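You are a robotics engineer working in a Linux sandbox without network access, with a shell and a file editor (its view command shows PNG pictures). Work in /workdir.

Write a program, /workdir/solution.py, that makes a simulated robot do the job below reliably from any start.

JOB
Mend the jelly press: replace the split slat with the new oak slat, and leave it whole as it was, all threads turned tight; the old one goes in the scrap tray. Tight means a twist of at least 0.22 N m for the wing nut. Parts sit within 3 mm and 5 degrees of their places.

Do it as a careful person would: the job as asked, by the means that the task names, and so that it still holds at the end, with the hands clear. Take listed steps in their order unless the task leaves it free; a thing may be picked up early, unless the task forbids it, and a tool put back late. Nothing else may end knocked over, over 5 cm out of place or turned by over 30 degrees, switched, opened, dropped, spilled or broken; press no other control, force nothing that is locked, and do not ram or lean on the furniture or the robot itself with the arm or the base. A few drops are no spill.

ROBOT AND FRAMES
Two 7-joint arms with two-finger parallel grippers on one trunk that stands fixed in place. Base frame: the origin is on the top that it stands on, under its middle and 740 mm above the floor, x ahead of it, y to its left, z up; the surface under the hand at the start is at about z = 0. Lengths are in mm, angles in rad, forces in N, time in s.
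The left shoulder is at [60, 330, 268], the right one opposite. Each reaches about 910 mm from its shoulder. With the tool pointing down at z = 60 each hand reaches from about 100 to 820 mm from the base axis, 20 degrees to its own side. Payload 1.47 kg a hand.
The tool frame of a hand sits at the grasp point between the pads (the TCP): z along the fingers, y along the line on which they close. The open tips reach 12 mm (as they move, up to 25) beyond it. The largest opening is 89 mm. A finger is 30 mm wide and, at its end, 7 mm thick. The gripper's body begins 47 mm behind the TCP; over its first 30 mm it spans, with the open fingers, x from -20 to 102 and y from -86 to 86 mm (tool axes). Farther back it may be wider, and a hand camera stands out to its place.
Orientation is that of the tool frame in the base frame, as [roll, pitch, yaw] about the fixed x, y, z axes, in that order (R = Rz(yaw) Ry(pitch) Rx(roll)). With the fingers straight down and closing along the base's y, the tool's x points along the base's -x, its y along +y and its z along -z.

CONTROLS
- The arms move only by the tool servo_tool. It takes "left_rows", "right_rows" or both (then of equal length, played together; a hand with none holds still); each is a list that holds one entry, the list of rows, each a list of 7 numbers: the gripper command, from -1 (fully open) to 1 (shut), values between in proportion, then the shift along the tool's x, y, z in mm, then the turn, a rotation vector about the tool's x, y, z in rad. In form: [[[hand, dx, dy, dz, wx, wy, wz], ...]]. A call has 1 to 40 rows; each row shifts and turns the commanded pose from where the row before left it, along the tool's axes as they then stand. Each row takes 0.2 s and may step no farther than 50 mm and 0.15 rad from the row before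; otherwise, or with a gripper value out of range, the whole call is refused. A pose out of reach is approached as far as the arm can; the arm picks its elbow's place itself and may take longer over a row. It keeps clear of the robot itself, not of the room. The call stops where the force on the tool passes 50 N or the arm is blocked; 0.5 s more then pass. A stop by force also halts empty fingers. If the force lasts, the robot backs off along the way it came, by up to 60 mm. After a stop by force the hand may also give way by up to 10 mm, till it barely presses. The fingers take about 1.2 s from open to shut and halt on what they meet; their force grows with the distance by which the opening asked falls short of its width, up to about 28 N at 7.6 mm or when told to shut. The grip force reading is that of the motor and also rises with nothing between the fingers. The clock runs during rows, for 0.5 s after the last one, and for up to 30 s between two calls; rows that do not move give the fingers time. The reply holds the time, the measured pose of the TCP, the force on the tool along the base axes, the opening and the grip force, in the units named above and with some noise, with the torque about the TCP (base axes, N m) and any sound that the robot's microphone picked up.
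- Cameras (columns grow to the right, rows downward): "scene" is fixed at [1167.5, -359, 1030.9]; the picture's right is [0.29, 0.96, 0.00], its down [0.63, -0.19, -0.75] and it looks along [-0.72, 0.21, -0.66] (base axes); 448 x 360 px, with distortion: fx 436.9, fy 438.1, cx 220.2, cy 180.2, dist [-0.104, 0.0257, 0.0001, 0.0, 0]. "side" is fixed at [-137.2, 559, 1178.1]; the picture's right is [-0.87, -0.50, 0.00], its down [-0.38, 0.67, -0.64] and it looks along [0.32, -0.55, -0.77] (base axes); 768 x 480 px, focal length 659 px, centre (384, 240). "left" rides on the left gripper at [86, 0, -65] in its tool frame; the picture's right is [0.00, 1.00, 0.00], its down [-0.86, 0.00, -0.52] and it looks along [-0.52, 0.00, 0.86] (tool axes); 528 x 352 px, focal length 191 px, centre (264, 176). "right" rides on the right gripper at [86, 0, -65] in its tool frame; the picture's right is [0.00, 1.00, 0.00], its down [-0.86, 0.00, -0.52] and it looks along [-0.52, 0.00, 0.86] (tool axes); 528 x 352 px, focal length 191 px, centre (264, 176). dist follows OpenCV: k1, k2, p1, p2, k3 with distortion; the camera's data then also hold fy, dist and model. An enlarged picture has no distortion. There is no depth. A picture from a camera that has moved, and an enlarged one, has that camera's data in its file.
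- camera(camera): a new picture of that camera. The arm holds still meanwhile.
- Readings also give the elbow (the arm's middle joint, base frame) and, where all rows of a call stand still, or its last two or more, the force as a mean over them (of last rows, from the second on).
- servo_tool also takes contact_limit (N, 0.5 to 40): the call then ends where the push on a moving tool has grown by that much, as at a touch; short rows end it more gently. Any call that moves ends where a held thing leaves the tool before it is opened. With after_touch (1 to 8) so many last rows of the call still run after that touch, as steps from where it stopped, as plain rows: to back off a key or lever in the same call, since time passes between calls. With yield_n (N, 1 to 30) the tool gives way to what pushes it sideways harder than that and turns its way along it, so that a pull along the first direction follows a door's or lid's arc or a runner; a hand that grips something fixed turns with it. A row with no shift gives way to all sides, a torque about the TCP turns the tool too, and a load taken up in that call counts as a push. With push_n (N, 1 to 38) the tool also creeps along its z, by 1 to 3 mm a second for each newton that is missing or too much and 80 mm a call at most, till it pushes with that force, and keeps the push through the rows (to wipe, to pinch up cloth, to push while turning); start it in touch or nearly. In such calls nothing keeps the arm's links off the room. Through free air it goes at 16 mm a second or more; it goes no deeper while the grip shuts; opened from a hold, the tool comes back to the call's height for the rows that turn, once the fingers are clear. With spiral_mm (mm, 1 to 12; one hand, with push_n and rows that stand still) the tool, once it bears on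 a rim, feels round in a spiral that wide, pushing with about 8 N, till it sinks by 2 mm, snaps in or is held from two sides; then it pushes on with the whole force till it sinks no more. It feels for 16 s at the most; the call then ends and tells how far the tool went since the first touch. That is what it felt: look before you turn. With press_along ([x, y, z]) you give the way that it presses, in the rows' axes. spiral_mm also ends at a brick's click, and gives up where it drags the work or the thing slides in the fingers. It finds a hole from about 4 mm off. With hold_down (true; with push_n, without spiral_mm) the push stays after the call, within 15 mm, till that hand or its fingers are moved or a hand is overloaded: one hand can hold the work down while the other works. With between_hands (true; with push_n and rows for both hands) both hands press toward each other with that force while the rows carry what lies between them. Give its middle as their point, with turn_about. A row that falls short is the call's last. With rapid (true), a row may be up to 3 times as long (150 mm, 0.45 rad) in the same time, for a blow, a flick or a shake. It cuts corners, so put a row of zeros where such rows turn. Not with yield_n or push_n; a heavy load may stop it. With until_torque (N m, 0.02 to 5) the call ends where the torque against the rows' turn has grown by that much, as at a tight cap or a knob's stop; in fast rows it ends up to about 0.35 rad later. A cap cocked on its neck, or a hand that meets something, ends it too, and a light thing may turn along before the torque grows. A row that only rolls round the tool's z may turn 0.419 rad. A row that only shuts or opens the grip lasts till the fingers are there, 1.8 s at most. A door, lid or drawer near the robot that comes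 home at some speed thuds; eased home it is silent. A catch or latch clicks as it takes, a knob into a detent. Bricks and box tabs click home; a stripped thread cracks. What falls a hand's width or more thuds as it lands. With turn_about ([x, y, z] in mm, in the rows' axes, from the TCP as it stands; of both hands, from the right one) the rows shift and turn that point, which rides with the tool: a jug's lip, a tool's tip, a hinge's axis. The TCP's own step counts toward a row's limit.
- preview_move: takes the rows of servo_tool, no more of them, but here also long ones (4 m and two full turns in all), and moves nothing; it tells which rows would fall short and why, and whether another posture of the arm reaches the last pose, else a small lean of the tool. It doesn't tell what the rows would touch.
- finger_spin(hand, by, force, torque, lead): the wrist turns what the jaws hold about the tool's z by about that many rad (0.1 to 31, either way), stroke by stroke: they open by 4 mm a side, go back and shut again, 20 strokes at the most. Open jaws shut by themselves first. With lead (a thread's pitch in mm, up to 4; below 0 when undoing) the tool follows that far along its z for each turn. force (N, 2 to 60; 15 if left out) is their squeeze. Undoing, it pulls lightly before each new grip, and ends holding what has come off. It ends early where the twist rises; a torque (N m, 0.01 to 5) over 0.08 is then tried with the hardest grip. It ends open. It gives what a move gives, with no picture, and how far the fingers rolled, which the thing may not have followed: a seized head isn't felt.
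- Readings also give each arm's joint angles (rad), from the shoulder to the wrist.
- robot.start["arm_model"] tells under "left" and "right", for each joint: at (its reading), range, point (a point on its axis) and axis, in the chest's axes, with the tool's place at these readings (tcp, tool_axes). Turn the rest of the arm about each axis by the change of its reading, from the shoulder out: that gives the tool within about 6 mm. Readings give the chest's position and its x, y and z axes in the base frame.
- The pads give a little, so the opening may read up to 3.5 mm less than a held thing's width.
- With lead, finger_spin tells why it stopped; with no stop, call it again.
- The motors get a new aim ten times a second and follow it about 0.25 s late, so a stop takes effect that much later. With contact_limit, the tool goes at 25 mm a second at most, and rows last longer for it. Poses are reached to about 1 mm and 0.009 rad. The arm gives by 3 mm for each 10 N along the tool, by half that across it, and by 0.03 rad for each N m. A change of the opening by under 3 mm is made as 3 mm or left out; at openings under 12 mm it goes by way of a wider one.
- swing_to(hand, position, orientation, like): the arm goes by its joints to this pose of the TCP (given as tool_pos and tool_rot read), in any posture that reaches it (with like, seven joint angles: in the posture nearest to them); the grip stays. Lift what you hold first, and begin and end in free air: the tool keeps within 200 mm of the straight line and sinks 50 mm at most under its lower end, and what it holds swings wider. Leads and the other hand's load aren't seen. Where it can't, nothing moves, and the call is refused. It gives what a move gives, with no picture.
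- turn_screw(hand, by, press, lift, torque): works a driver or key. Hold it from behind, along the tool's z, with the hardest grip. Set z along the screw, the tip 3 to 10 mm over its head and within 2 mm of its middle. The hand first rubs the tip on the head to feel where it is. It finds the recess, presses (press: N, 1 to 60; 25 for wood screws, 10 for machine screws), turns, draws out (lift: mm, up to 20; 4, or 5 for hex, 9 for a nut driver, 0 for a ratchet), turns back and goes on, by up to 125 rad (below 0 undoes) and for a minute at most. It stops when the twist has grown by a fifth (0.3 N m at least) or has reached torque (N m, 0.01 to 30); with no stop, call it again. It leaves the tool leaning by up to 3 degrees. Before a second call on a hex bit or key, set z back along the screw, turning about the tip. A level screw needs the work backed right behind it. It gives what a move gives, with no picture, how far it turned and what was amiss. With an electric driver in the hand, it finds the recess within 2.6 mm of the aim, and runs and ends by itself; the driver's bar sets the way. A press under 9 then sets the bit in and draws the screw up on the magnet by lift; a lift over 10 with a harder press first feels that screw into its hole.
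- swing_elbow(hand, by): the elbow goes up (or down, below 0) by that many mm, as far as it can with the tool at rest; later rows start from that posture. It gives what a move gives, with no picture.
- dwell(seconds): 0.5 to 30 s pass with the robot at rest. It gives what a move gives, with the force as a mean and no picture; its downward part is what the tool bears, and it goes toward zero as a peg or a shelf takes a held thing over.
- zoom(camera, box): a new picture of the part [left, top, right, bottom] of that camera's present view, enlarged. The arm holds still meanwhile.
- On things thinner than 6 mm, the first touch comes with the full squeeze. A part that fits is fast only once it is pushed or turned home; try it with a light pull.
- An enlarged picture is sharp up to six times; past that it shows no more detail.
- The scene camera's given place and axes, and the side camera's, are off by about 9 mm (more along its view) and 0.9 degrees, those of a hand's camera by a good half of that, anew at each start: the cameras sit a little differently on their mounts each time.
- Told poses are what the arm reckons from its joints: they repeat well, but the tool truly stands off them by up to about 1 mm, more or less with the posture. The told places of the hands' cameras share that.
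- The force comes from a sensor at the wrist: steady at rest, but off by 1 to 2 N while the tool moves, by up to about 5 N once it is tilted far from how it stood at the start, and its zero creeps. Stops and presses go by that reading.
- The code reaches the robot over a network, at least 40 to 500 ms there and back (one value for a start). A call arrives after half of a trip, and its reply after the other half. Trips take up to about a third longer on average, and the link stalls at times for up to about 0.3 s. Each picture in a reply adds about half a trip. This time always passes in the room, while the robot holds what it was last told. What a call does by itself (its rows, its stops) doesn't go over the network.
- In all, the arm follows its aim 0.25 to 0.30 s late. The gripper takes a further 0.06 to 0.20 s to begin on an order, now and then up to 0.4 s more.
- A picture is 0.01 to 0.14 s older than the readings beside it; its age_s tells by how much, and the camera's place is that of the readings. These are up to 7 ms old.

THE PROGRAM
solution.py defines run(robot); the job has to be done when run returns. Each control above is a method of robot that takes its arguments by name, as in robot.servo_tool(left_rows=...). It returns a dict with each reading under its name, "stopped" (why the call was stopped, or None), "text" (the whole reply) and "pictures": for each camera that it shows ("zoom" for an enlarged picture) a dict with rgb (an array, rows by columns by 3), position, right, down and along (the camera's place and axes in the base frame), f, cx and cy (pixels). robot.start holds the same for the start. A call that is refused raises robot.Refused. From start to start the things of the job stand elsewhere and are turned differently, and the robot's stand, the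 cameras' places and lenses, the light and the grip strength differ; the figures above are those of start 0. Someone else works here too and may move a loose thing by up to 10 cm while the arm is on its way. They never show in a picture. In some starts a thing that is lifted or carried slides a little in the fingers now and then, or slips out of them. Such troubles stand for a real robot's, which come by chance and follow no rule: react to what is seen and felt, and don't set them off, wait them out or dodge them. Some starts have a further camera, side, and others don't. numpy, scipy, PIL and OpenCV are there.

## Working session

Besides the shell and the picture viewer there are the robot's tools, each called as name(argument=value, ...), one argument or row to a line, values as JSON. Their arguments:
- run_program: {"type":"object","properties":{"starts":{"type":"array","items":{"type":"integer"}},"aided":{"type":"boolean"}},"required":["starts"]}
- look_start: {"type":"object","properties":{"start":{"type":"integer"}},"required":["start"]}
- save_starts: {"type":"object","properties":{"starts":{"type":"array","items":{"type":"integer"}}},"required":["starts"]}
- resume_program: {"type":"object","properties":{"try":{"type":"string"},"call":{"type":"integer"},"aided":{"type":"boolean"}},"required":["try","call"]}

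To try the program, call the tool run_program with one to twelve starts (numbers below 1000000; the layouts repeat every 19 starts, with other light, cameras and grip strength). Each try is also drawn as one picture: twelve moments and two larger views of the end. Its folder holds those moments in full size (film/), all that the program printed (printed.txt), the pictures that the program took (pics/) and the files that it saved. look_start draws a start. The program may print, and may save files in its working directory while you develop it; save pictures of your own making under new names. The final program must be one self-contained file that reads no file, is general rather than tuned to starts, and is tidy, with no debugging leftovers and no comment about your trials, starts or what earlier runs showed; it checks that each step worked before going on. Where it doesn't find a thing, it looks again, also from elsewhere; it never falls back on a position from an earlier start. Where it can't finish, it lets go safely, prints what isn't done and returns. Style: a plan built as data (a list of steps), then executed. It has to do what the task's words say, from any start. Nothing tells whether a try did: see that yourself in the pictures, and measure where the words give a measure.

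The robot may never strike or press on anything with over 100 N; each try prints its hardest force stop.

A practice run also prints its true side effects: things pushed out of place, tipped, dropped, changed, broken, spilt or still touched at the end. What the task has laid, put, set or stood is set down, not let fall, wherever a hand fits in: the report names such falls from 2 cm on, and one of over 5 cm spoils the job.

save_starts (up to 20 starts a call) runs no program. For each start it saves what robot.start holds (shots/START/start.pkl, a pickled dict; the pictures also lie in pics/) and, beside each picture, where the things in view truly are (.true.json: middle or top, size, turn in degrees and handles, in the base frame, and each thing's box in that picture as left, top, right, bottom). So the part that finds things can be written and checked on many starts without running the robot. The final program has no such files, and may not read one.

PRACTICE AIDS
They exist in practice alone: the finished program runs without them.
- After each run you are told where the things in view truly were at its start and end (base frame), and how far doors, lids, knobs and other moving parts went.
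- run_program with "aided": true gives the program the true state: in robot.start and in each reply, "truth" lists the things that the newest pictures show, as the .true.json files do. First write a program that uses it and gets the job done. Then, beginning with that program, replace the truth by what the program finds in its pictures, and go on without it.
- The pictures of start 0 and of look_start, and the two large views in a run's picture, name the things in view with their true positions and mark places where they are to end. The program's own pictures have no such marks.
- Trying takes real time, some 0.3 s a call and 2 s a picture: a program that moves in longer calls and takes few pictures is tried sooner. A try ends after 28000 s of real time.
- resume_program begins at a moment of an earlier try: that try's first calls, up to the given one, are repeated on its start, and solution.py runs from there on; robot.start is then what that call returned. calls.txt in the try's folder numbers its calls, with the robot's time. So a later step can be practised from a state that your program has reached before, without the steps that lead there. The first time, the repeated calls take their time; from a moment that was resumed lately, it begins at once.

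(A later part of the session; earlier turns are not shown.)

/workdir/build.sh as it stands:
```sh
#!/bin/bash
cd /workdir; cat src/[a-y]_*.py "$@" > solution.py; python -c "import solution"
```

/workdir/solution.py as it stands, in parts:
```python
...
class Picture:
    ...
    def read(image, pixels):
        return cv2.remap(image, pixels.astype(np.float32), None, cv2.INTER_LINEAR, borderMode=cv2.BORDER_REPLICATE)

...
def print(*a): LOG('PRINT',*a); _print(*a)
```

```bash
cd /workdir && sed -n 371,740p src/g_job.py
```

```text
        if thing.on_wing:
            # The fingertips have to go right down to catch the wing that lies on the ground.
            self.hand.grip(thing.grip.width + 6)
            self.hand.feel(raised(self.hand.aim, -6), 2, 0.7)
        self.squeeze(thing)
        self.hold(thing)
        for _ in range(3):
            if not self.hand.feel(raised(self.hand.aim, 28), 15):
                return
        self.release(thing, carrier)
        raise Trouble(f"the {thing.name} would not come out")

    def fetch(self, thing):
        """Get the thing into the hand by its usual grip. A makeshift grip only serves to put it in the open."""
        for _ in range(4):
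            if self.held is thing:
                self.park(thing)
            if thing.kind is NUT and thing.carrier is self.scene.base:
                self.unscrew(thing)
            else:
                self.take(thing)
            if not thing.askew:
                return
        raise Trouble(f"there was no good grip on the {thing.name}")

    def measure_held(self, thing, picture=None):
        """See how the thing sits in the fingers now: it may have slid or swung in them."""
        picture = picture or self.eyes.picture(thing.points, 25 if thing.askew else 15)
        shape, slides = thing.kind.shape, np.outer(np.arange(-16, 4), UP)
        poses, play = [thing.pose], thing.kind.fitting.play
        if thing.askew:
            pads = self.hand.pose @ shift(z=PAD)
            poses = [pads @ turn(y=swing) @ inverse(pads) @ thing.pose for swing in np.linspace(-0.8, 0.8, 41)]
            play = (2, 2, 3, 0.1, 0.1, 0.1)
        if thing.kind is NUT:
            poses = [pose @ way for pose in poses for way in turns(shape.points, 1.5, 0.9)]
        found = [(1, thing.pose), *scan([picture], shape, poses, slides, 1.3)]
        fit = best_fit([picture], shape, found, play, 1.5, self.scene.apart_from(thing), tries=4)
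        if fit.share >= GOOD_FIT:
            thing.put(fit.pose, self.hand)

    def release(self, thing, carrier=None):
        hand = self.hand
        thing.put(thing.pose, carrier)
        hand.grip(hand.width + 6)
        hand.grip(thing.grip.opening)
        hand.move(hand.aim @ shift(z=-30), 10)
        hand.move(raised(hand.aim, 20))

    # ------------------------------------------------------------ putting things down

    def room_to_keep(self, thing):
        """Points that later steps need clear of the thing: the ways to tray and new slat, the bigger parts' places."""
        scene, slat = self.scene, self.scene.new_slat
        if slat not in scene.loose:
            return np.empty((0, 3))
        tools = [*self.tray_poses()[:1], *(slat.pose @ grip.pose for grip in self.grips_for(slat)[:1])]
        room = [moved(raised(tool, height), hand_points(24)) for tool in tools for height in (0, 60)]
        parts = [scene.yoke, scene.collar, scene.hoop] if thing.kind is NUT else []
        for part in parts:
            self.choose_grip(part)
            part.put(next(self.parking_places(part), part.pose))
            room += [part.points, moved(part.pose @ part.grip.pose, hand_points(part.grip.opening))]
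        for part in parts:
            part.put(scene.seat_of(part), scene.base)
        return np.vstack([np.empty((0, 3)), *room])

    def at_ease(self, tool, farthest):
        """Whether the arm gets to this pose near the ground with room to spare."""
        hand = self.hand
        return (hand.reaches(tool, 250, farthest) and hand.reaches(tool @ shift(z=-280), 200, farthest + 10)
                and abs(hand.wrist_angle(tool)) < 2.5 and tool[0, 3] > 150 and self.idle_hand.distance(tool) > 210)

    def parking_places(self, thing):
        """Poses on the board or beside it where thing and hand have room and the ground is flat: the nearest first."""
        scene, hand, rest = self.scene, self.hand, thing.grip.rest
        others, outline = scene.apart_from(hand, thing), moved(rest, thing.kind.shape.skin(200))
        grips = [thing.grip, thing.grip.then] if thing.askew else [thing.grip]
        hands = [moved(rest @ grip.pose, hand_points(grip.opening, thing.askew)) for grip in grips]
        room = np.vstack([outline, *hands])
        foot = np.linalg.norm(outline[outline[:, 2] < 3, :2], axis=1).max()
        places = moved(scene.board.pose, grid(BOARD_HALF + 190 - foot, 12))
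        places[:, 2] = scene.ground(places)
        places = places[(np.abs(scene.beyond_board(places)) > foot + 10) & (places[:, 0] > 150)]
        cost = np.linalg.norm(places[:, :2] - thing.pose[:2, 3], axis=1) + 40 * (scene.beyond_board(places) > 0)
        yaw = split_yaw(thing.pose @ thing.grip.pose)[0] - split_yaw(rest @ thing.grip.pose)[0]
        options = sorted((cost[k] + 13 * abs(j), k, j) for k in range(len(places)) for j in range(-6, 6))
        kept, offered = cKDTree(self.room_to_keep(thing)), []
        for margin, farthest, gap in ((20, 600, 25), (14, 640, 22), (8, 655, 15), (6, 665, -1)):
            relief = Relief(scene, others, margin)
            open_ground = relief.under(places) <= places[:, 2] + 1
            for _, k, j in options:
                if not open_ground[k]:
                    continue
                pose = standing(*places[k], yaw + j * np.pi / 6)
                if (all(self.at_ease(pose @ rest @ grip.pose, farthest) for grip in grips)
                        and relief.admits(moved(pose, room), pose[2, 3])
                        and kept.query(moved(pose, outline))[0].min() > gap
                        and all(span(pose, other) > 40 or angle_between(pose, other) > 1 for other in offered)):
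                    offered.append(pose)
                    yield pose

    def park(self, thing):
        """Put the held thing down on free ground."""
        rest, then = thing.grip.rest, thing.grip.then
        place = next((place for place in itertools.islice(self.parking_places(thing), 30)
                      if self.can_travel(place @ rest @ inverse(thing.local))
                      and (not then or self.can_come_in(place @ rest @ then.pose))), None)
        if place is None:
            raise Trouble(f"there is no room for the {thing.name}")
        self.cross(place @ rest @ inverse(thing.local))
        self.measure_held(thing)
        pose = place @ turn(z=yaw_of(inverse(place) @ thing.pose @ inverse(rest))) @ rest
        tool = pose @ inverse(thing.local)
        self.travel(raised(tool, 12 + 8 * thing.askew))
        if not self.lower(raised(tool, -6), step=1.5):
            raise Trouble(f"nothing bore the {thing.name}")
        self.release(thing)
        thing.put(pose)
        if not self.spot(thing, [self.eyes.picture(thing.points)]):
            raise Trouble(f"the {thing.name} did not stay where it was put")

    def tray_poses(self):
        """Tool poses that lay a slat, held by its top, into the tray: the best first."""
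        tray, relief = self.scene.tray, self.relief(10, self.scene.tray, self.scene.split_slat)
        options = []
        for angle in np.arange(24) * np.pi / 12:
            slat = tray.pose @ turn(z=angle) @ shift(-35, 0, TRAY_FLOOR + 10) @ turn(y=deg(68))
            tool = slat @ SLAT.grips[0].pose
            heading = np.arctan2(tool[1, 2], tool[0, 2]) - self.hand.bearing(tool)
            room = relief.headroom(moved(tool, hand_points(24)))
            options.append((abs(wrap(heading - 0.7)) + abs(np.sin(angle)) + max(0, 4 - room), tool))
        return [tool for cost, tool in sorted(options, key=lambda option: option[0]) if cost < 6]

    def scrap(self, slat):
        """Lay the held slat in the tray."""
        scene, hand = self.scene, self.hand
        if not self.spot(scene.tray, [self.look_at(scene.tray.points, -1.2, 230)]):
            self.require(scene.tray)
        self.measure_held(slat)
        slide = inverse(slat.local @ slat.grip.pose)[2, 3]
        tools = (tool @ shift(z=slide) for tool in self.tray_poses())
        tool = next((tool for tool in tools if self.can_travel(raised(tool, -10))), None)
        if tool is None:
            raise Trouble("the hand cannot get into the tray")
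        self.travel(raised(tool, 15))
        if not self.lower(raised(tool, -12)):
            raise Trouble("the tray's floor was not felt")
        slat.put(slat.pose)
        hand.grip(13)
        hand.grip(24)
        hand.move(raised(hand.aim, 140), 20)
        fit = self.search_fallen(slat, [self.look_at(scene.tray.points, wrist, 200) for wrist in (-1.2, 0.4)],
                                 [scene.tray.pose[:3, 3]], slat.pose)
        if fit.share > 0.3:
            scene.settle(slat, fit.pose)
        if slat.carrier is not scene.tray:
            raise Trouble(f"the {slat.name} was not seen in the tray")

    # ------------------------------------------------------------ putting things in their seats

    def aim_at(self, thing, seat):
        """From just above the seat, measure where the press stands and how the thing is held."""
        scene, base = self.scene, self.scene.base
        if not self.spot(base, [self.eyes.picture(base.points)]):
            raise Trouble("the press was not where it had been")
        picture = self.eyes.picture(np.vstack([thing.points, moved(base.pose @ seat, 5 * UP)]), 15)
        self.measure_held(thing, picture)
        if thing.kind is NUT:
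            stud = BASE.shape.around(seat[:3, 3], 12)
            others = [*scene.apart_from(base), (YOKE.shape, scene.yoke.pose)]
            fit = refine([picture], stud, base.pose, (2, 2, 0.3, 1e-5, 1e-5, 1e-5), others)
            if fit.share >= GOOD_FIT:
                base.put(fit.pose)

    def insert(self, thing, seat):
        """Bring the held thing down into its seat. Where it meets the rim, try the likeliest place not yet tried."""
        base, hand, (_, hover, depth, slack) = self.scene.base, self.hand, thing.kind.fitting
        seat = seat @ self.best_way(thing, base.pose @ seat, inverse(thing.local))

        def tool(height, offset=(0, 0, 0)):
            return base.pose @ seat @ shift(*offset) @ shift(z=height) @ inverse(thing.local)

        def place():
            return (inverse(base.pose @ seat) @ thing.pose)[:3, 3]

        self.travel(tool(hover))
        self.aim_at(thing, seat)
        hand.trim(1.0)
        hand.move(tool(hover - 2))
        if hand.feel(tool(depth + 4), 4, 3.0):
            self.measure_held(thing)
        offsets = grid(4 * slack, slack / 3)
        covers = np.exp(-(np.linalg.norm(offsets - offsets[:, None], axis=2) / slack) ** 4)
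        chance = 1 / (1 + (np.linalg.norm(offsets, axis=1) / slack) ** 2) ** 2
        for attempt in range(20):
            offset = offsets[np.argmax(covers @ chance)]
            hand.trim(0.5)
            hand.move(tool(depth + 3, offset))
            self.lower(tool(-4, offset))
            if place()[2] > 1.5 and (attempt % 3 == 1 or abs(place()[2] - depth) > 1.5):
                self.measure_held(thing)
            if 1.5 < place()[2] < depth - 2:
                self.lower(tool(-4, offset), 8)
            if place()[2] < 1.5:
                return self.release(thing, base)
            chance *= 1 - 0.85 * np.exp(-(np.linalg.norm((offsets - place())[:, :2], axis=1) / slack) ** 4)
        hand.move(tool(hover))
        raise Trouble(f"the {thing.name} would not go into its place")

    def check_seated(self, thing, picture):
        seat = self.scene.seat_of(thing)
        thing.put(seat @ turn(z=yaw_of(inverse(seat) @ thing.pose)), self.scene.base)
        fit = self.fit_near(thing, [picture], IN_SEAT, 3)
        miss = inverse(thing.pose) @ fit.pose
        if fit.share < GOOD_FIT or np.linalg.norm(miss[:3, 3]) > 2.8 or tilt_of(miss) > deg(4):
            raise Trouble(f"the {thing.name} does not sit in its place")
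        thing.put(thing.pose @ turn(z=yaw_of(miss)), self.scene.base)

    def refit(self, thing):
        self.insert(thing, self.scene.seats[thing])
        self.check_seated(thing, self.eyes.picture(thing.points))

    # ------------------------------------------------------------ the wing nuts

    def start_strokes(self, nut, way):
        """Bring the fingers round the nut so that the wrist has room for half a turn that way (1 undoes)."""
        hand = self.hand
        self.locate(nut)
        hand.grip(STROKE_OPENING)
        tool = nut.pose @ nut.grip.pose
        middle = wrap(hand.wrist_angle(tool) - way * np.pi / 2, np.pi)
        wrist = np.clip(middle, np.pi / 2 - WRIST_LIMIT, WRIST_LIMIT - np.pi / 2) + way * np.pi / 2
        tool = tool @ turn(z=wrist - hand.wrist_angle(tool))
        hand.roll(hand.wrist_angle(hand.aim) - wrist)
        self.close_in(nut, tool)
        return tool

    def stroke_back(self, tool):
        hand = self.hand
        hand.grip(STROKE_OPENING)
        hand.follow(hand.rolled(hand.wrist + wrap(hand.wrist_angle(hand.aim) - hand.wrist) - hand.wrist_angle(tool)))
        hand.settle(tool, 1.0)

    def unscrew(self, nut):
        """Turn the nut back by half turns till it comes away at a light pull."""
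        hand, base = self.hand, self.scene.base
        tool = self.start_strokes(nut, 1)
        for _ in range(24):
            self.squeeze(nut)
            if hand.roll(np.pi, THREAD_PITCH / 2):
                raise Trouble(f"the {nut.name} would not turn")
            tool = raised(tool, THREAD_PITCH / 2)
            nut.put(raised(nut.pose, THREAD_PITCH / 2), base)
            if nut.local[2, 3] > self.scene.seats[nut][2, 3] + THREAD_LENGTH - 2:
                end = hand.aim
                if not hand.feel(raised(end, 4), 3, 1.0):
                    nut.put(hand.pose @ inverse(nut.grip.pose))
                    self.hold(nut)
                    return hand.move(raised(hand.aim, 12), 6)
                hand.move(end)
            self.stroke_back(tool)
        raise Trouble(f"the {nut.name} did not come off")

    def screw_on(self, nut):
        """Set the held nut on its stud and turn it down till it is tight."""
        stud = self.scene.seat_of(nut)
        tool = pointing(stud[:3, 3], self.hand.bearing(stud) - np.pi / 2)
        self.insert(nut, self.scene.seats[nut] @ standing(0, 0, THREAD_LENGTH, yaw_of(tool @ nut.local) - yaw_of(stud)))
        self.tighten(nut)
        self.check_seated(nut, self.eyes.picture(nut.points))

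    def tighten(self, nut):
        hand, base, seat = self.hand, self.scene.base, self.scene.seats[nut]
        tool = self.start_strokes(nut, -1)
        for _ in range(24):
            zero = hand.twist
            self.squeeze(nut)
            if hand.roll(-np.pi, -THREAD_PITCH / 2, 0.25, until_torque=0.15):
                firm = 0
                while firm < 2 and hand.wrist < WRIST_LIMIT + 0.08 and not hand.roll(-0.05):
                    firm += hand.twist - zero > TIGHT
                if firm == 2:
                    nut.put(nut.pose @ turn(z=yaw_of(hand.pose @ DOWN) - yaw_of(nut.pose) + deg(20)), base)
                    hand.grip(STROKE_OPENING)
                    return hand.move(raised(hand.aim, 50), 10)
            sink = np.clip(nut.local[2, 3] - seat[2, 3], 0, THREAD_PITCH / 2)
            tool = raised(tool, -sink)
            nut.put(raised(nut.pose, -sink), base)
            self.stroke_back(tool)
        raise Trouble(f"the {nut.name} did not come tight")

    # ------------------------------------------------------------ steps

    def bring(self, thing, deliver):
        """Fetch the thing and deliver it. Where something goes wrong, look round and start over."""
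        scene = self.scene
        for attempt in range(TRIES):
            try:
                if attempt:
                    self.review(thing)
                if thing.carrier is not scene.tray:
                    self.fetch(thing)
                    deliver(thing)
                return
            except (Trouble, self.robot.Refused) as trouble:
                print(f"{thing.name}: {trouble}")
                self.misses.append(thing.pose @ thing.grip.pose)
                if isinstance(trouble, Dropped):
                    thing.put(scene.grounded(thing.pose))
        raise Trouble(f"the {thing.name} could not be brought")

    def inspect(self):
        """Look the mended press over."""
        scene = self.scene
        picture = self.look_at(scene.base.points, -1.0, 320)
        if not self.spot(scene.base, [picture]):
            raise Trouble("the press does not look whole")

    def finish(self):
        """Set down whatever is still held, and take the hand clear."""
        hand, thing = self.hand, self.held
        with contextlib.suppress(Trouble, self.robot.Refused):
            if thing:
                self.park(thing)
        with contextlib.suppress(Trouble, self.robot.Refused):
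            if hand.least_width:
                self.lower(raised(hand.aim, -hand.aim[2, 3]), 5, 5.0)
        hand.grip(max(hand.opening, hand.width + 20 * (hand.opening == 0)))
        self.withdraw()


def plan(job):
    """The steps, each as its name, an action and what that acts on."""
    scene = job.scene
    first, second = scene.nuts
    return [
        ("find the press", job.survey),
        ("find the scrap tray", job.find_tray),
        ("find the new slat", job.find_new_slat),
        ("take off the first wing nut", job.bring, first, job.park),
        ("take off the second wing nut", job.bring, second, job.park),
        ("take off the yoke", job.bring, scene.yoke, job.park),
        ("take off the collar", job.bring, scene.collar, job.park),
        ("take off the hoop", job.bring, scene.hoop, job.park),
        ("find the split slat", job.find_split_slat),
        ("lay the split slat in the scrap tray", job.bring, scene.split_slat, job.scrap),
        ("put in the new slat", job.bring, scene.new_slat, job.refit),
        ("put the hoop back", job.bring, scene.hoop, job.refit),
        ("put the collar back", job.bring, scene.collar, job.refit),
        ("put the yoke back", job.bring, scene.yoke, job.refit),
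        ("screw the second wing nut on tight", job.bring, second, job.screw_on),
        ("screw the first wing nut on tight", job.bring, first, job.screw_on),
        ("look the press over", job.inspect),
    ]


def run(robot):
    job = Job(robot)
    steps = plan(job)
    for index, (name, action, *arguments) in enumerate(steps):
        try:
            action(*arguments)
        except (Trouble, Lost, robot.Refused) as trouble:
            print(f"Stopped: {trouble}. Not done: " + "; ".join(step[0] for step in steps[index:]))
            break
    job.finish()
```

```bash
cd /workdir && cat src/[a-y]_*.py | awk 'length>120 {print FILENAME": "NR": "length": "$0}'; python -c "import pyflakes" ; python -c "import pycodestyle"; python -c "import pylint"; ls; ls runs 2>/dev/null | tail -20; cat dev/fitstat2.py
```

```text
-: 256: 124:     return Shape([block(100, 14, 54, 66), boss, rod(9, 100, 116), handle, rod(33, 0, 10, 32), *holes], [rod(6, 10, 100, 8)])
-: 854: 121:         """The usual grip, and makeshift ones that stand the thing up or, where that is too great a turn, lay it down."""
-: 1011: 122:         """Poses along a low way to a safe height over goal, above the press and wherever loose things may have got to."""
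-: 1097: 127:         taken = cKDTree(np.vstack([np.empty((0, 3)), *(moved(pose, other.skin()) for other, pose in scene.apart_from(thing))]))
-: 1133: 121:         areas = sorted(moved(scene.board.pose, grid(BOARD_HALF + 50, 250)), key=lambda area: np.linalg.norm(area - last))
-: 1231: 121:             fit = self.search(scene.tray, self.overview(round_), moved(scene.board.pose, grid(BOARD_HALF + 110, 130)), 8)
-: 1334: 121:         if self.hand.feel(tool, 5, 3.0) and np.linalg.norm((tool - self.hand.pose)[:3, 3]) > (4 if thing.askew else 2.5):
build.sh
clean_025.py
dev
lay.py
log.txt
pics
resume.sh
runs
shots
solution.py
src
src_021
src_024
src_025
src_029
src_037
start0
035_start51
035_start53
035_start65
035_start67
035_start69
036_start51
036_start53
036_start67
036_start69
036_start70
037_start53
037_start71
037_start72
037_start73
037_start74
037_start75
037_start76
037_start77
037_start78
037_start79
import re,glob,sys,collections,numpy as np
D=collections.defaultdict(list)
for f in sum((glob.glob(f'/workdir/runs/{r}_*/log.txt') for r in sys.argv[1:]),[]):
    L=open(f).read().split('\n'); last={}
    for l in L:
        m=re.match(r'\s*(\d+) FIT (\w+) (.*?) ?(\d\.\d\d)/(-?\d\.\d\d) (\d+)',l)
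        if m:
            k=(m[1],m[2],m[3].replace('first ','').replace('second ','')); v=(float(m[4]),float(m[5]),int(m[6]))
            last[k]=max(last.get(k,v),v)
    for k,v in last.items():
        if v[0]>=.45: D[k[1:]].append(v)
for k,v in sorted(D.items()):
    v=np.array(v); print('%-32s n%3d share min %.2f med %.2f | weakest'%(' '.join(k),len(v),v[:,0].min(),np.median(v[:,0])),np.sort(v[:,1])[:5],'med %.2f'%np.median(v[:,1]),'| count',np.sort(v[:,2])[:3].astype(int))Traceback (most recent call last):
  File "<string>", line 1, in <module>
    import pyflakes
ModuleNotFoundError: No module named 'pyflakes'
Traceback (most recent call last):
  File "<string>", line 1, in <module>
    import pycodestyle
ModuleNotFoundError: No module named 'pycodestyle'
Traceback (most recent call last):
  File "<string>", line 1, in <module>
    import pylint
ModuleNotFoundError: No module named 'pylint'
```

```bash
cd /workdir && python dev/fitstat2.py 037; cat > dev/lint.py <<'E'
import ast,sys,re,collections
src=open('/workdir/solution.py').read(); tree=ast.parse(src)
words=collections.Counter(re.findall(r'[A-Za-z_]\w*',src))
for n in ast.walk(tree):
    if isinstance(n,(ast.FunctionDef,ast.ClassDef)) and words[n.name]<2 and not n.name.startswith('__'): print('unused def',n.name)
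    if isinstance(n,ast.FunctionDef):
        st={m.id for m in ast.walk(n) if isinstance(m,ast.Name) and isinstance(m.ctx,ast.Store)}|{a.arg for a in n.args.args}
        ld={m.id for m in ast.walk(n) if isinstance(m,ast.Name) and isinstance(m.ctx,ast.Load)}
        for u in st-ld-{'_','self','cls'}: print('unused local',n.name,u)
for n in tree.body:
    if isinstance(n,ast.Assign):
        for m in ast.walk(n):
            if isinstance(m,ast.Name) and isinstance(m.ctx,ast.Store) and words[m.id]<2: print('unused const',m.id)
    if isinstance(n,(ast.Import,ast.ImportFrom)):
        for a in n.names:
            if words[a.asname or a.name]<2: print('unused import',a.name)
at=collections.Counter(n.attr for n in ast.walk(tree) if isinstance(n,ast.Attribute) and isinstance(n.ctx,ast.Load))
for a in {n.attr for n in ast.walk(tree) if isinstance(n,ast.Attribute) and isinstance(n.ctx,ast.Store)}:
    if not at[a]: print('unused attr',a)
for i,l in enumerate(src.split('\n'),1):
    if len(l)>120 or l!=l.rstrip(): print('line',i,len(l))
E
cp solution.py /tmp/dbg.py; ./build.sh; python dev/lint.py; for s in 53 71 72 73 74 75 76 77 78 79; do echo "== $s"; cat runs/037_start$s/printed.txt | head -20; done; ls runs/037_start78
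```

```text
calibrate                        n 40 share min 0.53 med 0.71 | weakest [0.47 0.56 0.62 0.63 0.63] med 0.67 | count [598 601 604]
find_board                       n 19 share min 0.53 med 0.88 | weakest [0.37 0.37 0.38 0.38 0.41] med 0.78 | count [283 288 291]
fit_near collar                  n 40 share min 0.84 med 0.91 | weakest [0.8  0.81 0.82 0.82 0.82] med 0.89 | count [269 300 300]
fit_near hoop                    n 40 share min 0.87 med 0.91 | weakest [0.83 0.84 0.84 0.85 0.85] med 0.88 | count [187 188 188]
fit_near new slat                n 20 share min 0.79 med 0.86 | weakest [0.57 0.57 0.6  0.62 0.63] med 0.72 | count [88 92 93]
fit_near press                   n 83 share min 0.52 med 0.66 | weakest [0.49 0.49 0.51 0.52 0.53] med 0.63 | count [461 475 513]
fit_near scrap tray              n 11 share min 0.62 med 0.67 | weakest [0.58 0.59 0.6  0.6  0.6 ] med 0.61 | count [258 282 282]
fit_near slat holder             n  3 share min 0.80 med 0.84 | weakest [0.78 0.81 0.83] med 0.81 | count [ 98 138 138]
fit_near split slat              n 10 share min 0.73 med 0.81 | weakest [0.64 0.69 0.69 0.69 0.71] med 0.71 | count [86 91 93]
fit_near wing nut                n106 share min 0.69 med 0.85 | weakest [0.56 0.62 0.64 0.64 0.65] med 0.75 | count [132 134 135]
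fit_near yoke                    n 43 share min 0.62 med 0.72 | weakest [0.58 0.59 0.61 0.61 0.62] med 0.69 | count [440 441 445]
measure_held collar              n 21 share min 0.57 med 0.88 | weakest [0.41 0.54 0.76 0.76 0.77] med 0.84 | count [167 213 214]
measure_held hoop                n 20 share min 0.84 med 0.88 | weakest [0.78 0.79 0.79 0.8  0.81] med 0.85 | count [155 155 156]
measure_held new slat            n 11 share min 0.62 med 0.76 | weakest [0.38 0.47 0.48 0.53 0.57] med 0.60 | count [83 86 86]
measure_held split slat          n 10 share min 0.59 med 0.66 | weakest [0.55 0.61 0.61 0.61 0.62] med 0.62 | count [86 88 89]
measure_held wing nut            n 43 share min 0.59 med 0.80 | weakest [0.52 0.54 0.56 0.58 0.59] med 0.72 | count [118 120 120]
measure_held yoke                n 21 share min 0.66 med 0.70 | weakest [0.58 0.59 0.62 0.62 0.63] med 0.66 | count [438 439 439]
search new slat                  n 10 share min 0.56 med 0.65 | weakest [0.47 0.5  0.51 0.54 0.55] med 0.56 | count [137 153 154]
search press                     n  3 share min 0.48 med 0.51 | weakest [0.44 0.45 0.49] med 0.45 | count [1397 1457 1543]
search scrap tray                n 12 share min 0.57 med 0.74 | weakest [0.56 0.59 0.6  0.66 0.68] med 0.70 | count [107 114 143]
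search_fallen collar             n  2 share min 0.82 med 0.84 | weakest [0.76 0.82] med 0.79 | count [662 667]
search_fallen split slat         n 10 share min 0.46 med 0.71 | weakest [0.3  0.37 0.38 0.4  0.43] med 0.45 | count [209 209 210]
search_fallen wing nut           n  2 share min 0.49 med 0.65 | weakest [0.42 0.75] med 0.58 | count [366 383]
unused local run name
line 256 124
line 854 121
line 1011 122
line 1097 127
line 1133 121
line 1231 121
line 1334 121
== 53
== 71
== 72
== 73
first wing nut: the first wing nut was not where it had been
== 74
== 75
== 76
== 77
== 78
collar: the collar was not where it had been
yoke: it slipped out of the fingers
== 79
calls.txt
film
film.png
fit_0007_0.jpg
fit_0007_1.jpg
fit_0009_0.jpg
fit_0011_0.jpg
fit_0013_0.jpg
fit_0015_0.jpg
fit_0015_1.jpg
fit_0021_0.jpg
fit_0021_1.jpg
fit_0023_0.jpg
fit_0028_0.jpg
fit_0130_0.jpg
fit_0138_0.jpg
fit_0142_0.jpg
fit_0226_0.jpg
fit_0234_0.jpg
fit_0239_0.jpg
fit_0249_0.jpg
fit_0257_0.jpg
fit_0262_0.jpg
fit_0269_0.jpg
fit_0277_0.jpg
fit_0282_0.jpg
fit_0289_0.jpg
fit_0297_0.jpg
fit_0299_0.jpg
fit_0304_0.jpg
fit_0310_0.jpg
fit_0311_0.jpg
fit_0323_0.jpg
fit_0323_1.jpg
fit_0328_0.jpg
fit_0338_0.jpg
fit_0339_0.jpg
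fit_0349_0.jpg
fit_0354_0.jpg
fit_0363_0.jpg
fit_0364_0.jpg
fit_0374_0.jpg
fit_0379_0.jpg
fit_0386_0.jpg
fit_0386_1.jpg
fit_0390_0.jpg
fit_0390_1.jpg
fit_0392_0.jpg
fit_0394_0.jpg
fit_0396_0.jpg
fit_0398_0.jpg
fit_0400_0.jpg
fit_0402_0.jpg
fit_0406_0.jpg
fit_0417_0.jpg
fit_0418_0.jpg
fit_0428_0.jpg
fit_0433_0.jpg
fit_0442_0.jpg
fit_0444_0.jpg
fit_0446_0.jpg
fit_0448_0.jpg
fit_0450_0.jpg
fit_0452_0.jpg
fit_0456_0.jpg
fit_0465_0.jpg
fit_0466_0.jpg
fit_0476_0.jpg
fit_0481_0.jpg
fit_0491_0.jpg
fit_0492_0.jpg
fit_0505_0.jpg
fit_0590_0.jpg
fit_0595_0.jpg
fit_0605_0.jpg
fit_0606_0.jpg
fit_0618_0.jpg
fit_0706_0.jpg
fit_0708_0.jpg
log.txt
pics
printed.txt
solution.py
state_00_call0.pkl
state_01_call15.pkl
state_02_call21.pkl
state_03_call23.pkl
state_04_call138.pkl
state_05_call234.pkl
state_06_call257.pkl
state_07_call277.pkl
state_08_call297.pkl
state_09_call299.pkl
state_10_call323.pkl
state_11_call349.pkl
state_12_call374.pkl
state_13_call428.pkl
state_14_call476.pkl
state_15_call590.pkl
state_16_call706.pkl
```

```bash
cd /workdir && cat dev/z_debug.py; tail -60 runs/037_start75/log.txt | cut -c1-220
```

```text
# ---- development hooks
import time as _time, pickle as _pickle, sys as _sys
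np.set_printoptions(precision=2,suppress=True,linewidth=250)
_log=open('log.txt','w'); _N=[0]; _J=[None]
def LOG(*a):
    _log.write('%4d '%_N[0]+' '.join(map(str,a))+'\n'); _log.flush()
def _pp(T): return '%s y%.2f t%.2f'%(T[:3,3],np.degrees(yaw_of(T)),np.degrees(tilt_of(T)))
class _Robot:
    def __init__(s,r): s._r=r; s.start=r.start; s.Refused=r.Refused; s.truth=r.start.get('truth')
    def __getattr__(s,n):
        f=getattr(s._r,n)
        def call(**k):
            _N[0]+=1; r=f(**k)
            if r.get('truth'): s.truth=r['truth']
            if n=='servo_tool' and 'right_rows' in k:
                o={a:b for a,b in k.items() if 'rows' not in a}; rows=k['right_rows'][0]
                extra=[l for l in r['text'].split('\n') if not l.startswith(('stopped','left_','right_','chest','clock','left joints','right joints','head'))]
                LOG('   t%.0f'%r['clock'],'n%d'%len(rows),'g%.2f'%rows[0][0],np.array(r['right_tool_pos']),'J7 %.2f'%r['right_joint angles'][6],'F',r['right_wrist_force'],'Tz',r['right_ft_torque'][2],'w',r['right_grip_width'],o or '',(r['stopped'] or '')[:90],extra or '')
            elif n=='preview_move': LOG('   preview',r['text'][:200])
            return r
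        return call
def _draw(pictures,shape,pose,others,tag):
    for i,p in enumerate(pictures[:2]):
        im=np.clip(p.rgb,0,255).astype(np.uint8).copy(); idx=p.outline(shape,pose,others,700)
        if len(idx):
            pts,px,nr=p.trace(shape,pose,idx); w=p.edges_near(px,nr,max(.4*p.scale_at(pts.mean(0)),1))[1]
            for q,ww in zip(px,w): cv2.circle(im,tuple(np.round(q*16).astype(int)),12,(0,255,0) if ww else (0,200,255),-1,cv2.LINE_AA,4)
        cv2.putText(im,'%d %s'%(_N[0],tag),(3,15),0,.5,(255,255,0),1)
        cv2.imwrite('fit_%04d_%d.jpg'%(_N[0],i),im[...,::-1])
_best_fit=best_fit
def best_fit(pictures,shape,found,play,step,others=(),colour=None,tries=6):
    t0=_time.time(); f=_best_fit(pictures,shape,found,play,step,others,colour,tries)
    fr=_sys._getframe(1); th=fr.f_locals.get('thing'); tag='%s %s %.2f/%.2f'%(fr.f_code.co_name,th.name if th else '',f.share,f.weakest)
    d=f.pose[:3,3]-th.pose[:3,3] if th and th.local is not None else ''
    if fr.f_code.co_name=='search_fallen':
        for t in _J[0].robot.truth or ():
            if 'centre' in t and t['name'].split()[-1]==th.name.split()[-1] and (t['name']!='oak slat' or t['centre'][2]!=68): LOG('      NOW',t['name'],t['centre'],t['yaw'],t['tilt'])
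        LOG('      mid',moved(f.pose,th.kind.shape.middle))
    LOG('FIT',tag,f.count,'col %.2f'%colour_share(pictures,shape,f.pose,colour,others)[0] if colour and f.count else '',_pp(f.pose),'d',d,'%.1fs'%(_time.time()-t0))
    if f.count: _draw(pictures,shape,f.pose,others,tag)
    return f
import copyreg as _cr, io as _io, base64 as _b64
_KINDS={k:v for k,v in globals().items() if isinstance(v,Kind)}
class _P(_pickle.Pickler):
    def persistent_id(s,o):
        if isinstance(o,_Robot): return 'robot'
        if isinstance(o,Kind): return next(k for k,v in _KINDS.items() if v is o)
        if isinstance(o,type) and o.__name__ in globals() and globals()[o.__name__] is o: return 'C:'+o.__name__
class _U(_pickle.Unpickler):
    def persistent_load(s,p): return s.robot if p=='robot' else globals()[p[2:]] if p[:2]=='C:' else _KINDS[p]
_RESUME=None
_plan=plan
def plan(job):
    _J[0]=job; out=[]; first=0
    if _RESUME:
        u=_U(_io.BytesIO(_b64.b64decode(_RESUME))); u.robot=job.robot; first,n,d,nuts=u.load(); view=job.eyes.view
        job.__dict__.update(d); job.eyes.view=view; job.hand.reply=job.robot.start; _N[0]+=n
    for i,(name,action,*args) in enumerate(_plan(job)):
        def step(*a,i=i,name=name,action=action):
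            LOG('=== STEP',i,name); _STEP[0]=i; _SEED[0]=int(abs(job.robot.start['right_tool_pos'][0])*1000+job.robot.start['pictures']['right']['rgb'].sum()%1000)
            view,r1,r2=job.eyes.view,job.hand.reply,job.idle_hand.reply; job.eyes.view=job.hand.reply=job.idle_hand.reply=None
            with open('state_%02d_call%d.pkl'%(i,_N[0]),'wb') as f: _P(f).dump((i,_N[0],job.__dict__,None))
            job.eyes.view,job.hand.reply,job.idle_hand.reply=view,r1,r2
            action(*a)
            for t in job.robot.truth or ():
                if 'centre' in t and (t['name']!='oak slat' or t['tilt']):
                    key=(t['name'],tuple(t['centre']),t['yaw'],t['tilt'])
                    if key not in _SEEN: _SEEN.add(key); LOG('      TRUE',*key)
        if i>=first: out.append((name,step,*args))
    return out
_SEEN=set()
_run=run
def run(robot):
    r=_Robot(robot)
    if _RESUME:
        a=r.dwell(seconds=0.5); r.start=dict(a); r.start['pictures']=r.camera(camera='right')['pictures']
    try: _run(r)
    except Exception:
        import traceback; LOG(traceback.format_exc()); raise
    LOG('=== END')

_DROPS={}; _SHIFTS={}; _STEP=[None]; _SEED=[0]
_bring=Job.bring
def bring(self,thing,deliver):
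    sh=_SHIFTS.pop(_STEP[0],None)
    if sh:
        th=getattr(self.scene,sh[0]) if sh[0] else thing; rng=np.random.default_rng(_SEED[0]+_STEP[0]); a=rng.uniform(0,6.28)
        th.put(self.scene.grounded(shift(*(sh[1]*np.array([np.cos(a),np.sin(a)])))@th.pose@turn(z=rng.uniform(-.3,.3)))); LOG('INJECT belief shift',th.name,_pp(th.pose))
    return _bring(self,thing,deliver)
Job.bring=bring
_cross=Job.cross
def cross(self,goal):
    h=self.hand
    if self.held and _STEP[0] in _DROPS and span(h.aim,goal)>40:
        fr=_DROPS.pop(_STEP[0]); poses=self.route(goal)
        if fr is None: fr=np.random.default_rng(_SEED[0]+_STEP[0]+_N[0]).uniform(.1,1.)
        k=min(len(poses),max(1,int(round(fr*len(poses))))); rows=h.rows(h.aim,poses[:k+1])[:38]
        rows[-1][0]=rows[-2][0]=-.4; rows.append([-.4]+[0]*6)
        h.reply=self.robot.servo_tool(right_rows=[rows]); h.aim=h.pose; LOG('INJECT drop',self.held.name,_pp(self.held.pose))
        h.play([h.aim])
    return _cross(self,goal)
Job.cross=cross
_print=print
def print(*a): LOG('PRINT',*a); _print(*a)
 591    t1092 n1 g-0.03 [382.5 171.2 222.9] J7 -1.50 F [-0.9, -1.1, 0.5] Tz 0.02 w 45.9   
 592    t1094 n1 g1.00 [382.  170.6 223. ] J7 -1.50 F [-2.4, -3.1, 1.1] Tz 0.03 w 17.3   
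 593    t1097 n13 g1.00 [381.5 171.  222.5] J7 1.53 F [-2.6, -3.4, 0.5] Tz 0.04 w 17.3 {'until_torque': 0.15}  
 594    t1099 n1 g-0.03 [381.9 171.1 223.3] J7 1.53 F [-0.6, -0.8, 0.6] Tz 0.02 w 45.9   
 595    t1102 n8 g-0.03 [382.  171.1 223.1] J7 -1.49 F [-0.6, -1.2, 0.6] Tz 0.02 w 45.9   
 596    t1103 n1 g-0.03 [382.2 171.2 223. ] J7 -1.49 F [-0.6, -1.1, 0.5] Tz 0.02 w 45.9   
 597    t1104 n1 g1.00 [381.8 170.7 222.9] J7 -1.49 F [-2.0, -3.5, 1.0] Tz 0.02 w 17.3   
 598    t1109 n13 g1.00 [381.8 170.5 222.5] J7 1.52 F [-0.3, -0.4, 0.8] Tz -0.02 w 17.3 {'until_torque': 0.15}  
 599    t1111 n1 g-0.03 [381.9 170.5 223.2] J7 1.52 F [-0.6, -0.9, 0.2] Tz 0.02 w 45.9   
 600    t1114 n8 g-0.03 [382.3 171.  222.8] J7 -1.49 F [-0.5, -1.3, 0.7] Tz 0.02 w 45.9   
 601    t1115 n1 g-0.03 [382.8 171.1 222.9] J7 -1.49 F [-0.6, -1.2, 0.7] Tz 0.02 w 45.9   
 602    t1116 n1 g-0.03 [380.8 170.9 221.7] J7 -1.49 F [-0.7, -1.0, 0.4] Tz 0.02 w 45.9   
 603    t1117 n1 g-0.03 [382.4 170.9 222. ] J7 -1.50 F [-0.7, -1.1, 0.6] Tz 0.02 w 45.9   
 604    t1119 n1 g1.00 [382.4 170.2 221.6] J7 -1.50 F [-2.2, -3.3, 1.3] Tz 0.02 w 17.3   
 605    t1123 n13 g1.00 [381.8 171.1 221.2] J7 1.52 F [-0.6, -0.5, 0.7] Tz -0.01 w 17.3 {'until_torque': 0.15}  
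 606    t1126 n1 g-0.03 [381.6 171.  222.1] J7 1.52 F [-0.9, -0.9, 0.5] Tz 0.02 w 45.9   
 607    t1128 n8 g-0.03 [382.3 170.7 222.1] J7 -1.49 F [-0.8, -0.9, 0.3] Tz 0.02 w 45.9   
 608    t1129 n1 g-0.03 [382.1 171.1 222.4] J7 -1.49 F [-0.8, -1.0, 0.4] Tz 0.02 w 45.9   
 609    t1130 n1 g-0.03 [382.4 171.1 221.5] J7 -1.49 F [-0.5, -1.0, 0.5] Tz 0.02 w 45.9   
 610    t1132 n1 g1.00 [382.  170.6 221.4] J7 -1.49 F [-0.9, -0.8, 0.4] Tz 0.02 w 17.3   
 611    t1136 n13 g1.00 [381.8 170.9 220.8] J7 1.53 F [-0.5, -0.7, 0.4] Tz 0.05 w 17.3 {'until_torque': 0.15}  
 612    t1137 n1 g-0.03 [381.9 171.  221.3] J7 1.52 F [-0.7, -1.4, 0.5] Tz 0.02 w 45.9   
 613    t1140 n8 g-0.03 [382.1 170.9 221.3] J7 -1.49 F [-0.7, -0.8, 0.6] Tz 0.02 w 45.9   
 614    t1141 n1 g-0.03 [382.2 171.  221.3] J7 -1.49 F [-0.8, -0.8, 0.8] Tz 0.02 w 45.9   
 615    t1143 n1 g1.00 [382.  170.7 221.2] J7 -1.49 F [-1.1, -2.2, 0.6] Tz 0.02 w 16.7   
 616    t1146 n13 g1.00 [381.7 171.  221. ] J7 1.51 F [-0.6, -0.1, 0.4] Tz 0.0 w 16.7 {'until_torque': 0.15}  
 617    t1148 n1 g-0.03 [381.9 171.2 221.5] J7 1.51 F [-0.6, -1.3, 0.3] Tz 0.02 w 45.9   
 618    t1150 n8 g-0.03 [382.1 171.2 221.3] J7 -1.50 F [-0.7, -1.1, 0.5] Tz 0.02 w 45.9   
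 619    t1152 n1 g-0.03 [381.9 171.1 221.4] J7 -1.50 F [-0.7, -1.1, 0.3] Tz 0.02 w 45.9   
 620    t1153 n1 g-0.03 [381.9 171.3 220.1] J7 -1.50 F [-0.7, -1.3, 0.2] Tz 0.02 w 45.9   
 621    t1154 n1 g1.00 [381.7 171.  219.9] J7 -1.50 F [-1.4, -2.6, 0.8] Tz 0.02 w 17.3   
 622    t1158 n13 g1.00 [382.  170.5 219.4] J7 1.52 F [-0.7, -1.0, 0.8] Tz 0.09 w 17.3 {'until_torque': 0.15}  
 623    t1160 n1 g-0.03 [382.  170.8 220.3] J7 1.52 F [-0.6, -1.0, 0.6] Tz 0.02 w 45.9   
 624    t1162 n8 g-0.03 [382.5 170.  219.9] J7 -1.50 F [-0.3, -1.4, 0.5] Tz 0.01 w 45.9   
 625    t1163 n1 g-0.03 [382.3 170.2 220.3] J7 -1.49 F [-0.8, -0.9, 0.5] Tz 0.01 w 45.9   
 626    t1164 n1 g-0.03 [381.4 171.2 220.1] J7 -1.49 F [-0.5, -1.0, 0.8] Tz 0.02 w 45.9   
 627    t1166 n1 g1.00 [381.6 171.  220. ] J7 -1.50 F [-0.6, -1.2, 0.9] Tz 0.01 w 16.7   
 628    t1168 n13 g1.00 [381.6 171.3 220.5] J7 -0.98 F [-1.1, -0.8, 0.9] Tz -0.11 w 16.0 {'until_torque': 0.15} stopped in row 3 (right hand): the torque grew by the amount asked; the commanded pose is  
 629    t1169 n1 g1.00 [381.6 171.2 220.6] J7 -0.95 F [-0.7, -1.6, 0.5] Tz 0.18 w 16.0   
 630    t1170 n1 g1.00 [381.6 171.2 220.5] J7 -0.90 F [-0.4, -1.6, 0.5] Tz 0.23 w 16.0   
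 631    t1171 n1 g1.00 [381.7 171.2 220.5] J7 -0.85 F [-0.1, -1.7, 0.5] Tz 0.27 w 16.0   
 632    t1172 n1 g1.00 [381.7 171.2 220.5] J7 -0.80 F [0.0, -0.8, 0.3] Tz 0.36 w 16.0   
 633    t1173 n1 g1.00 [381.7 171.2 220.6] J7 -0.76 F [-0.7, -1.3, 1.0] Tz 0.38 w 16.0   
 634    t1174 n1 g1.00 [381.8 171.2 220.5] J7 -0.72 F [-1.0, -2.0, 1.4] Tz 0.44 w 16.0   
 635    t1175 n1 g1.00 [381.8 171.2 220.5] J7 -0.67 F [-1.0, -2.2, 1.4] Tz 0.52 w 16.0   
 636    t1176 n1 g1.00 [381.8 171.2 220.5] J7 -0.62 F [-0.6, -2.8, 1.2] Tz 0.42 w 16.0   
 637    t1178 n1 g1.00 [381.8 171.2 220.6] J7 -0.57 F [0.0, -2.4, 1.6] Tz 0.58 w 16.3   
 638    t1179 n1 g-0.03 [381.8 171.2 220.5] J7 -0.55 F [-1.1, -1.2, 0.9] Tz 0.02 w 45.9   
 639    t1181 n5 g-0.03 [381.6 171.  270.6] J7 -0.55 F [-0.6, -1.1, -0.1] Tz 0.01 w 46.2   
 640 FIT fit_near first wing nut 0.81/0.65 150 col 0.45 [381.94 171.17 191.35] y-67.69 t0.33 d [ 0.1   0.47 -0.2 ] 0.1s
 640       TRUE jelly press base (350.0, 90.0, 109.0) -112.0 0
 640       TRUE filling collar (350.0, 90.0, 123.0) -112.0 0
 640       TRUE press yoke (351.0, 90.0, 183.0) -111.0 0
 640       TRUE wing nut (382.0, 171.0, 202.0) 112.0 0
 640       TRUE wing nut (318.0, 9.0, 202.0) 113.0 0
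 640 === STEP 16 look the press over
 641    t1184 n6 g-0.03 [351.4  88.6 320.2] J7 -1.00 F [-0.7, -1.2, 0.7] Tz 0.02 w 45.9   
 642 FIT fit_near press 0.63/0.60 639 col 0.82 [350.34  90.05  12.32] y-111.48 t0.07 d [ 0.02  0.33 -0.17] 0.2s
 643    t1186 n1 g-0.03 [351.3  88.6 330.4] J7 -1.00 F [-0.8, -0.8, 0.3] Tz 0.01 w 45.9   
 643 === END
```

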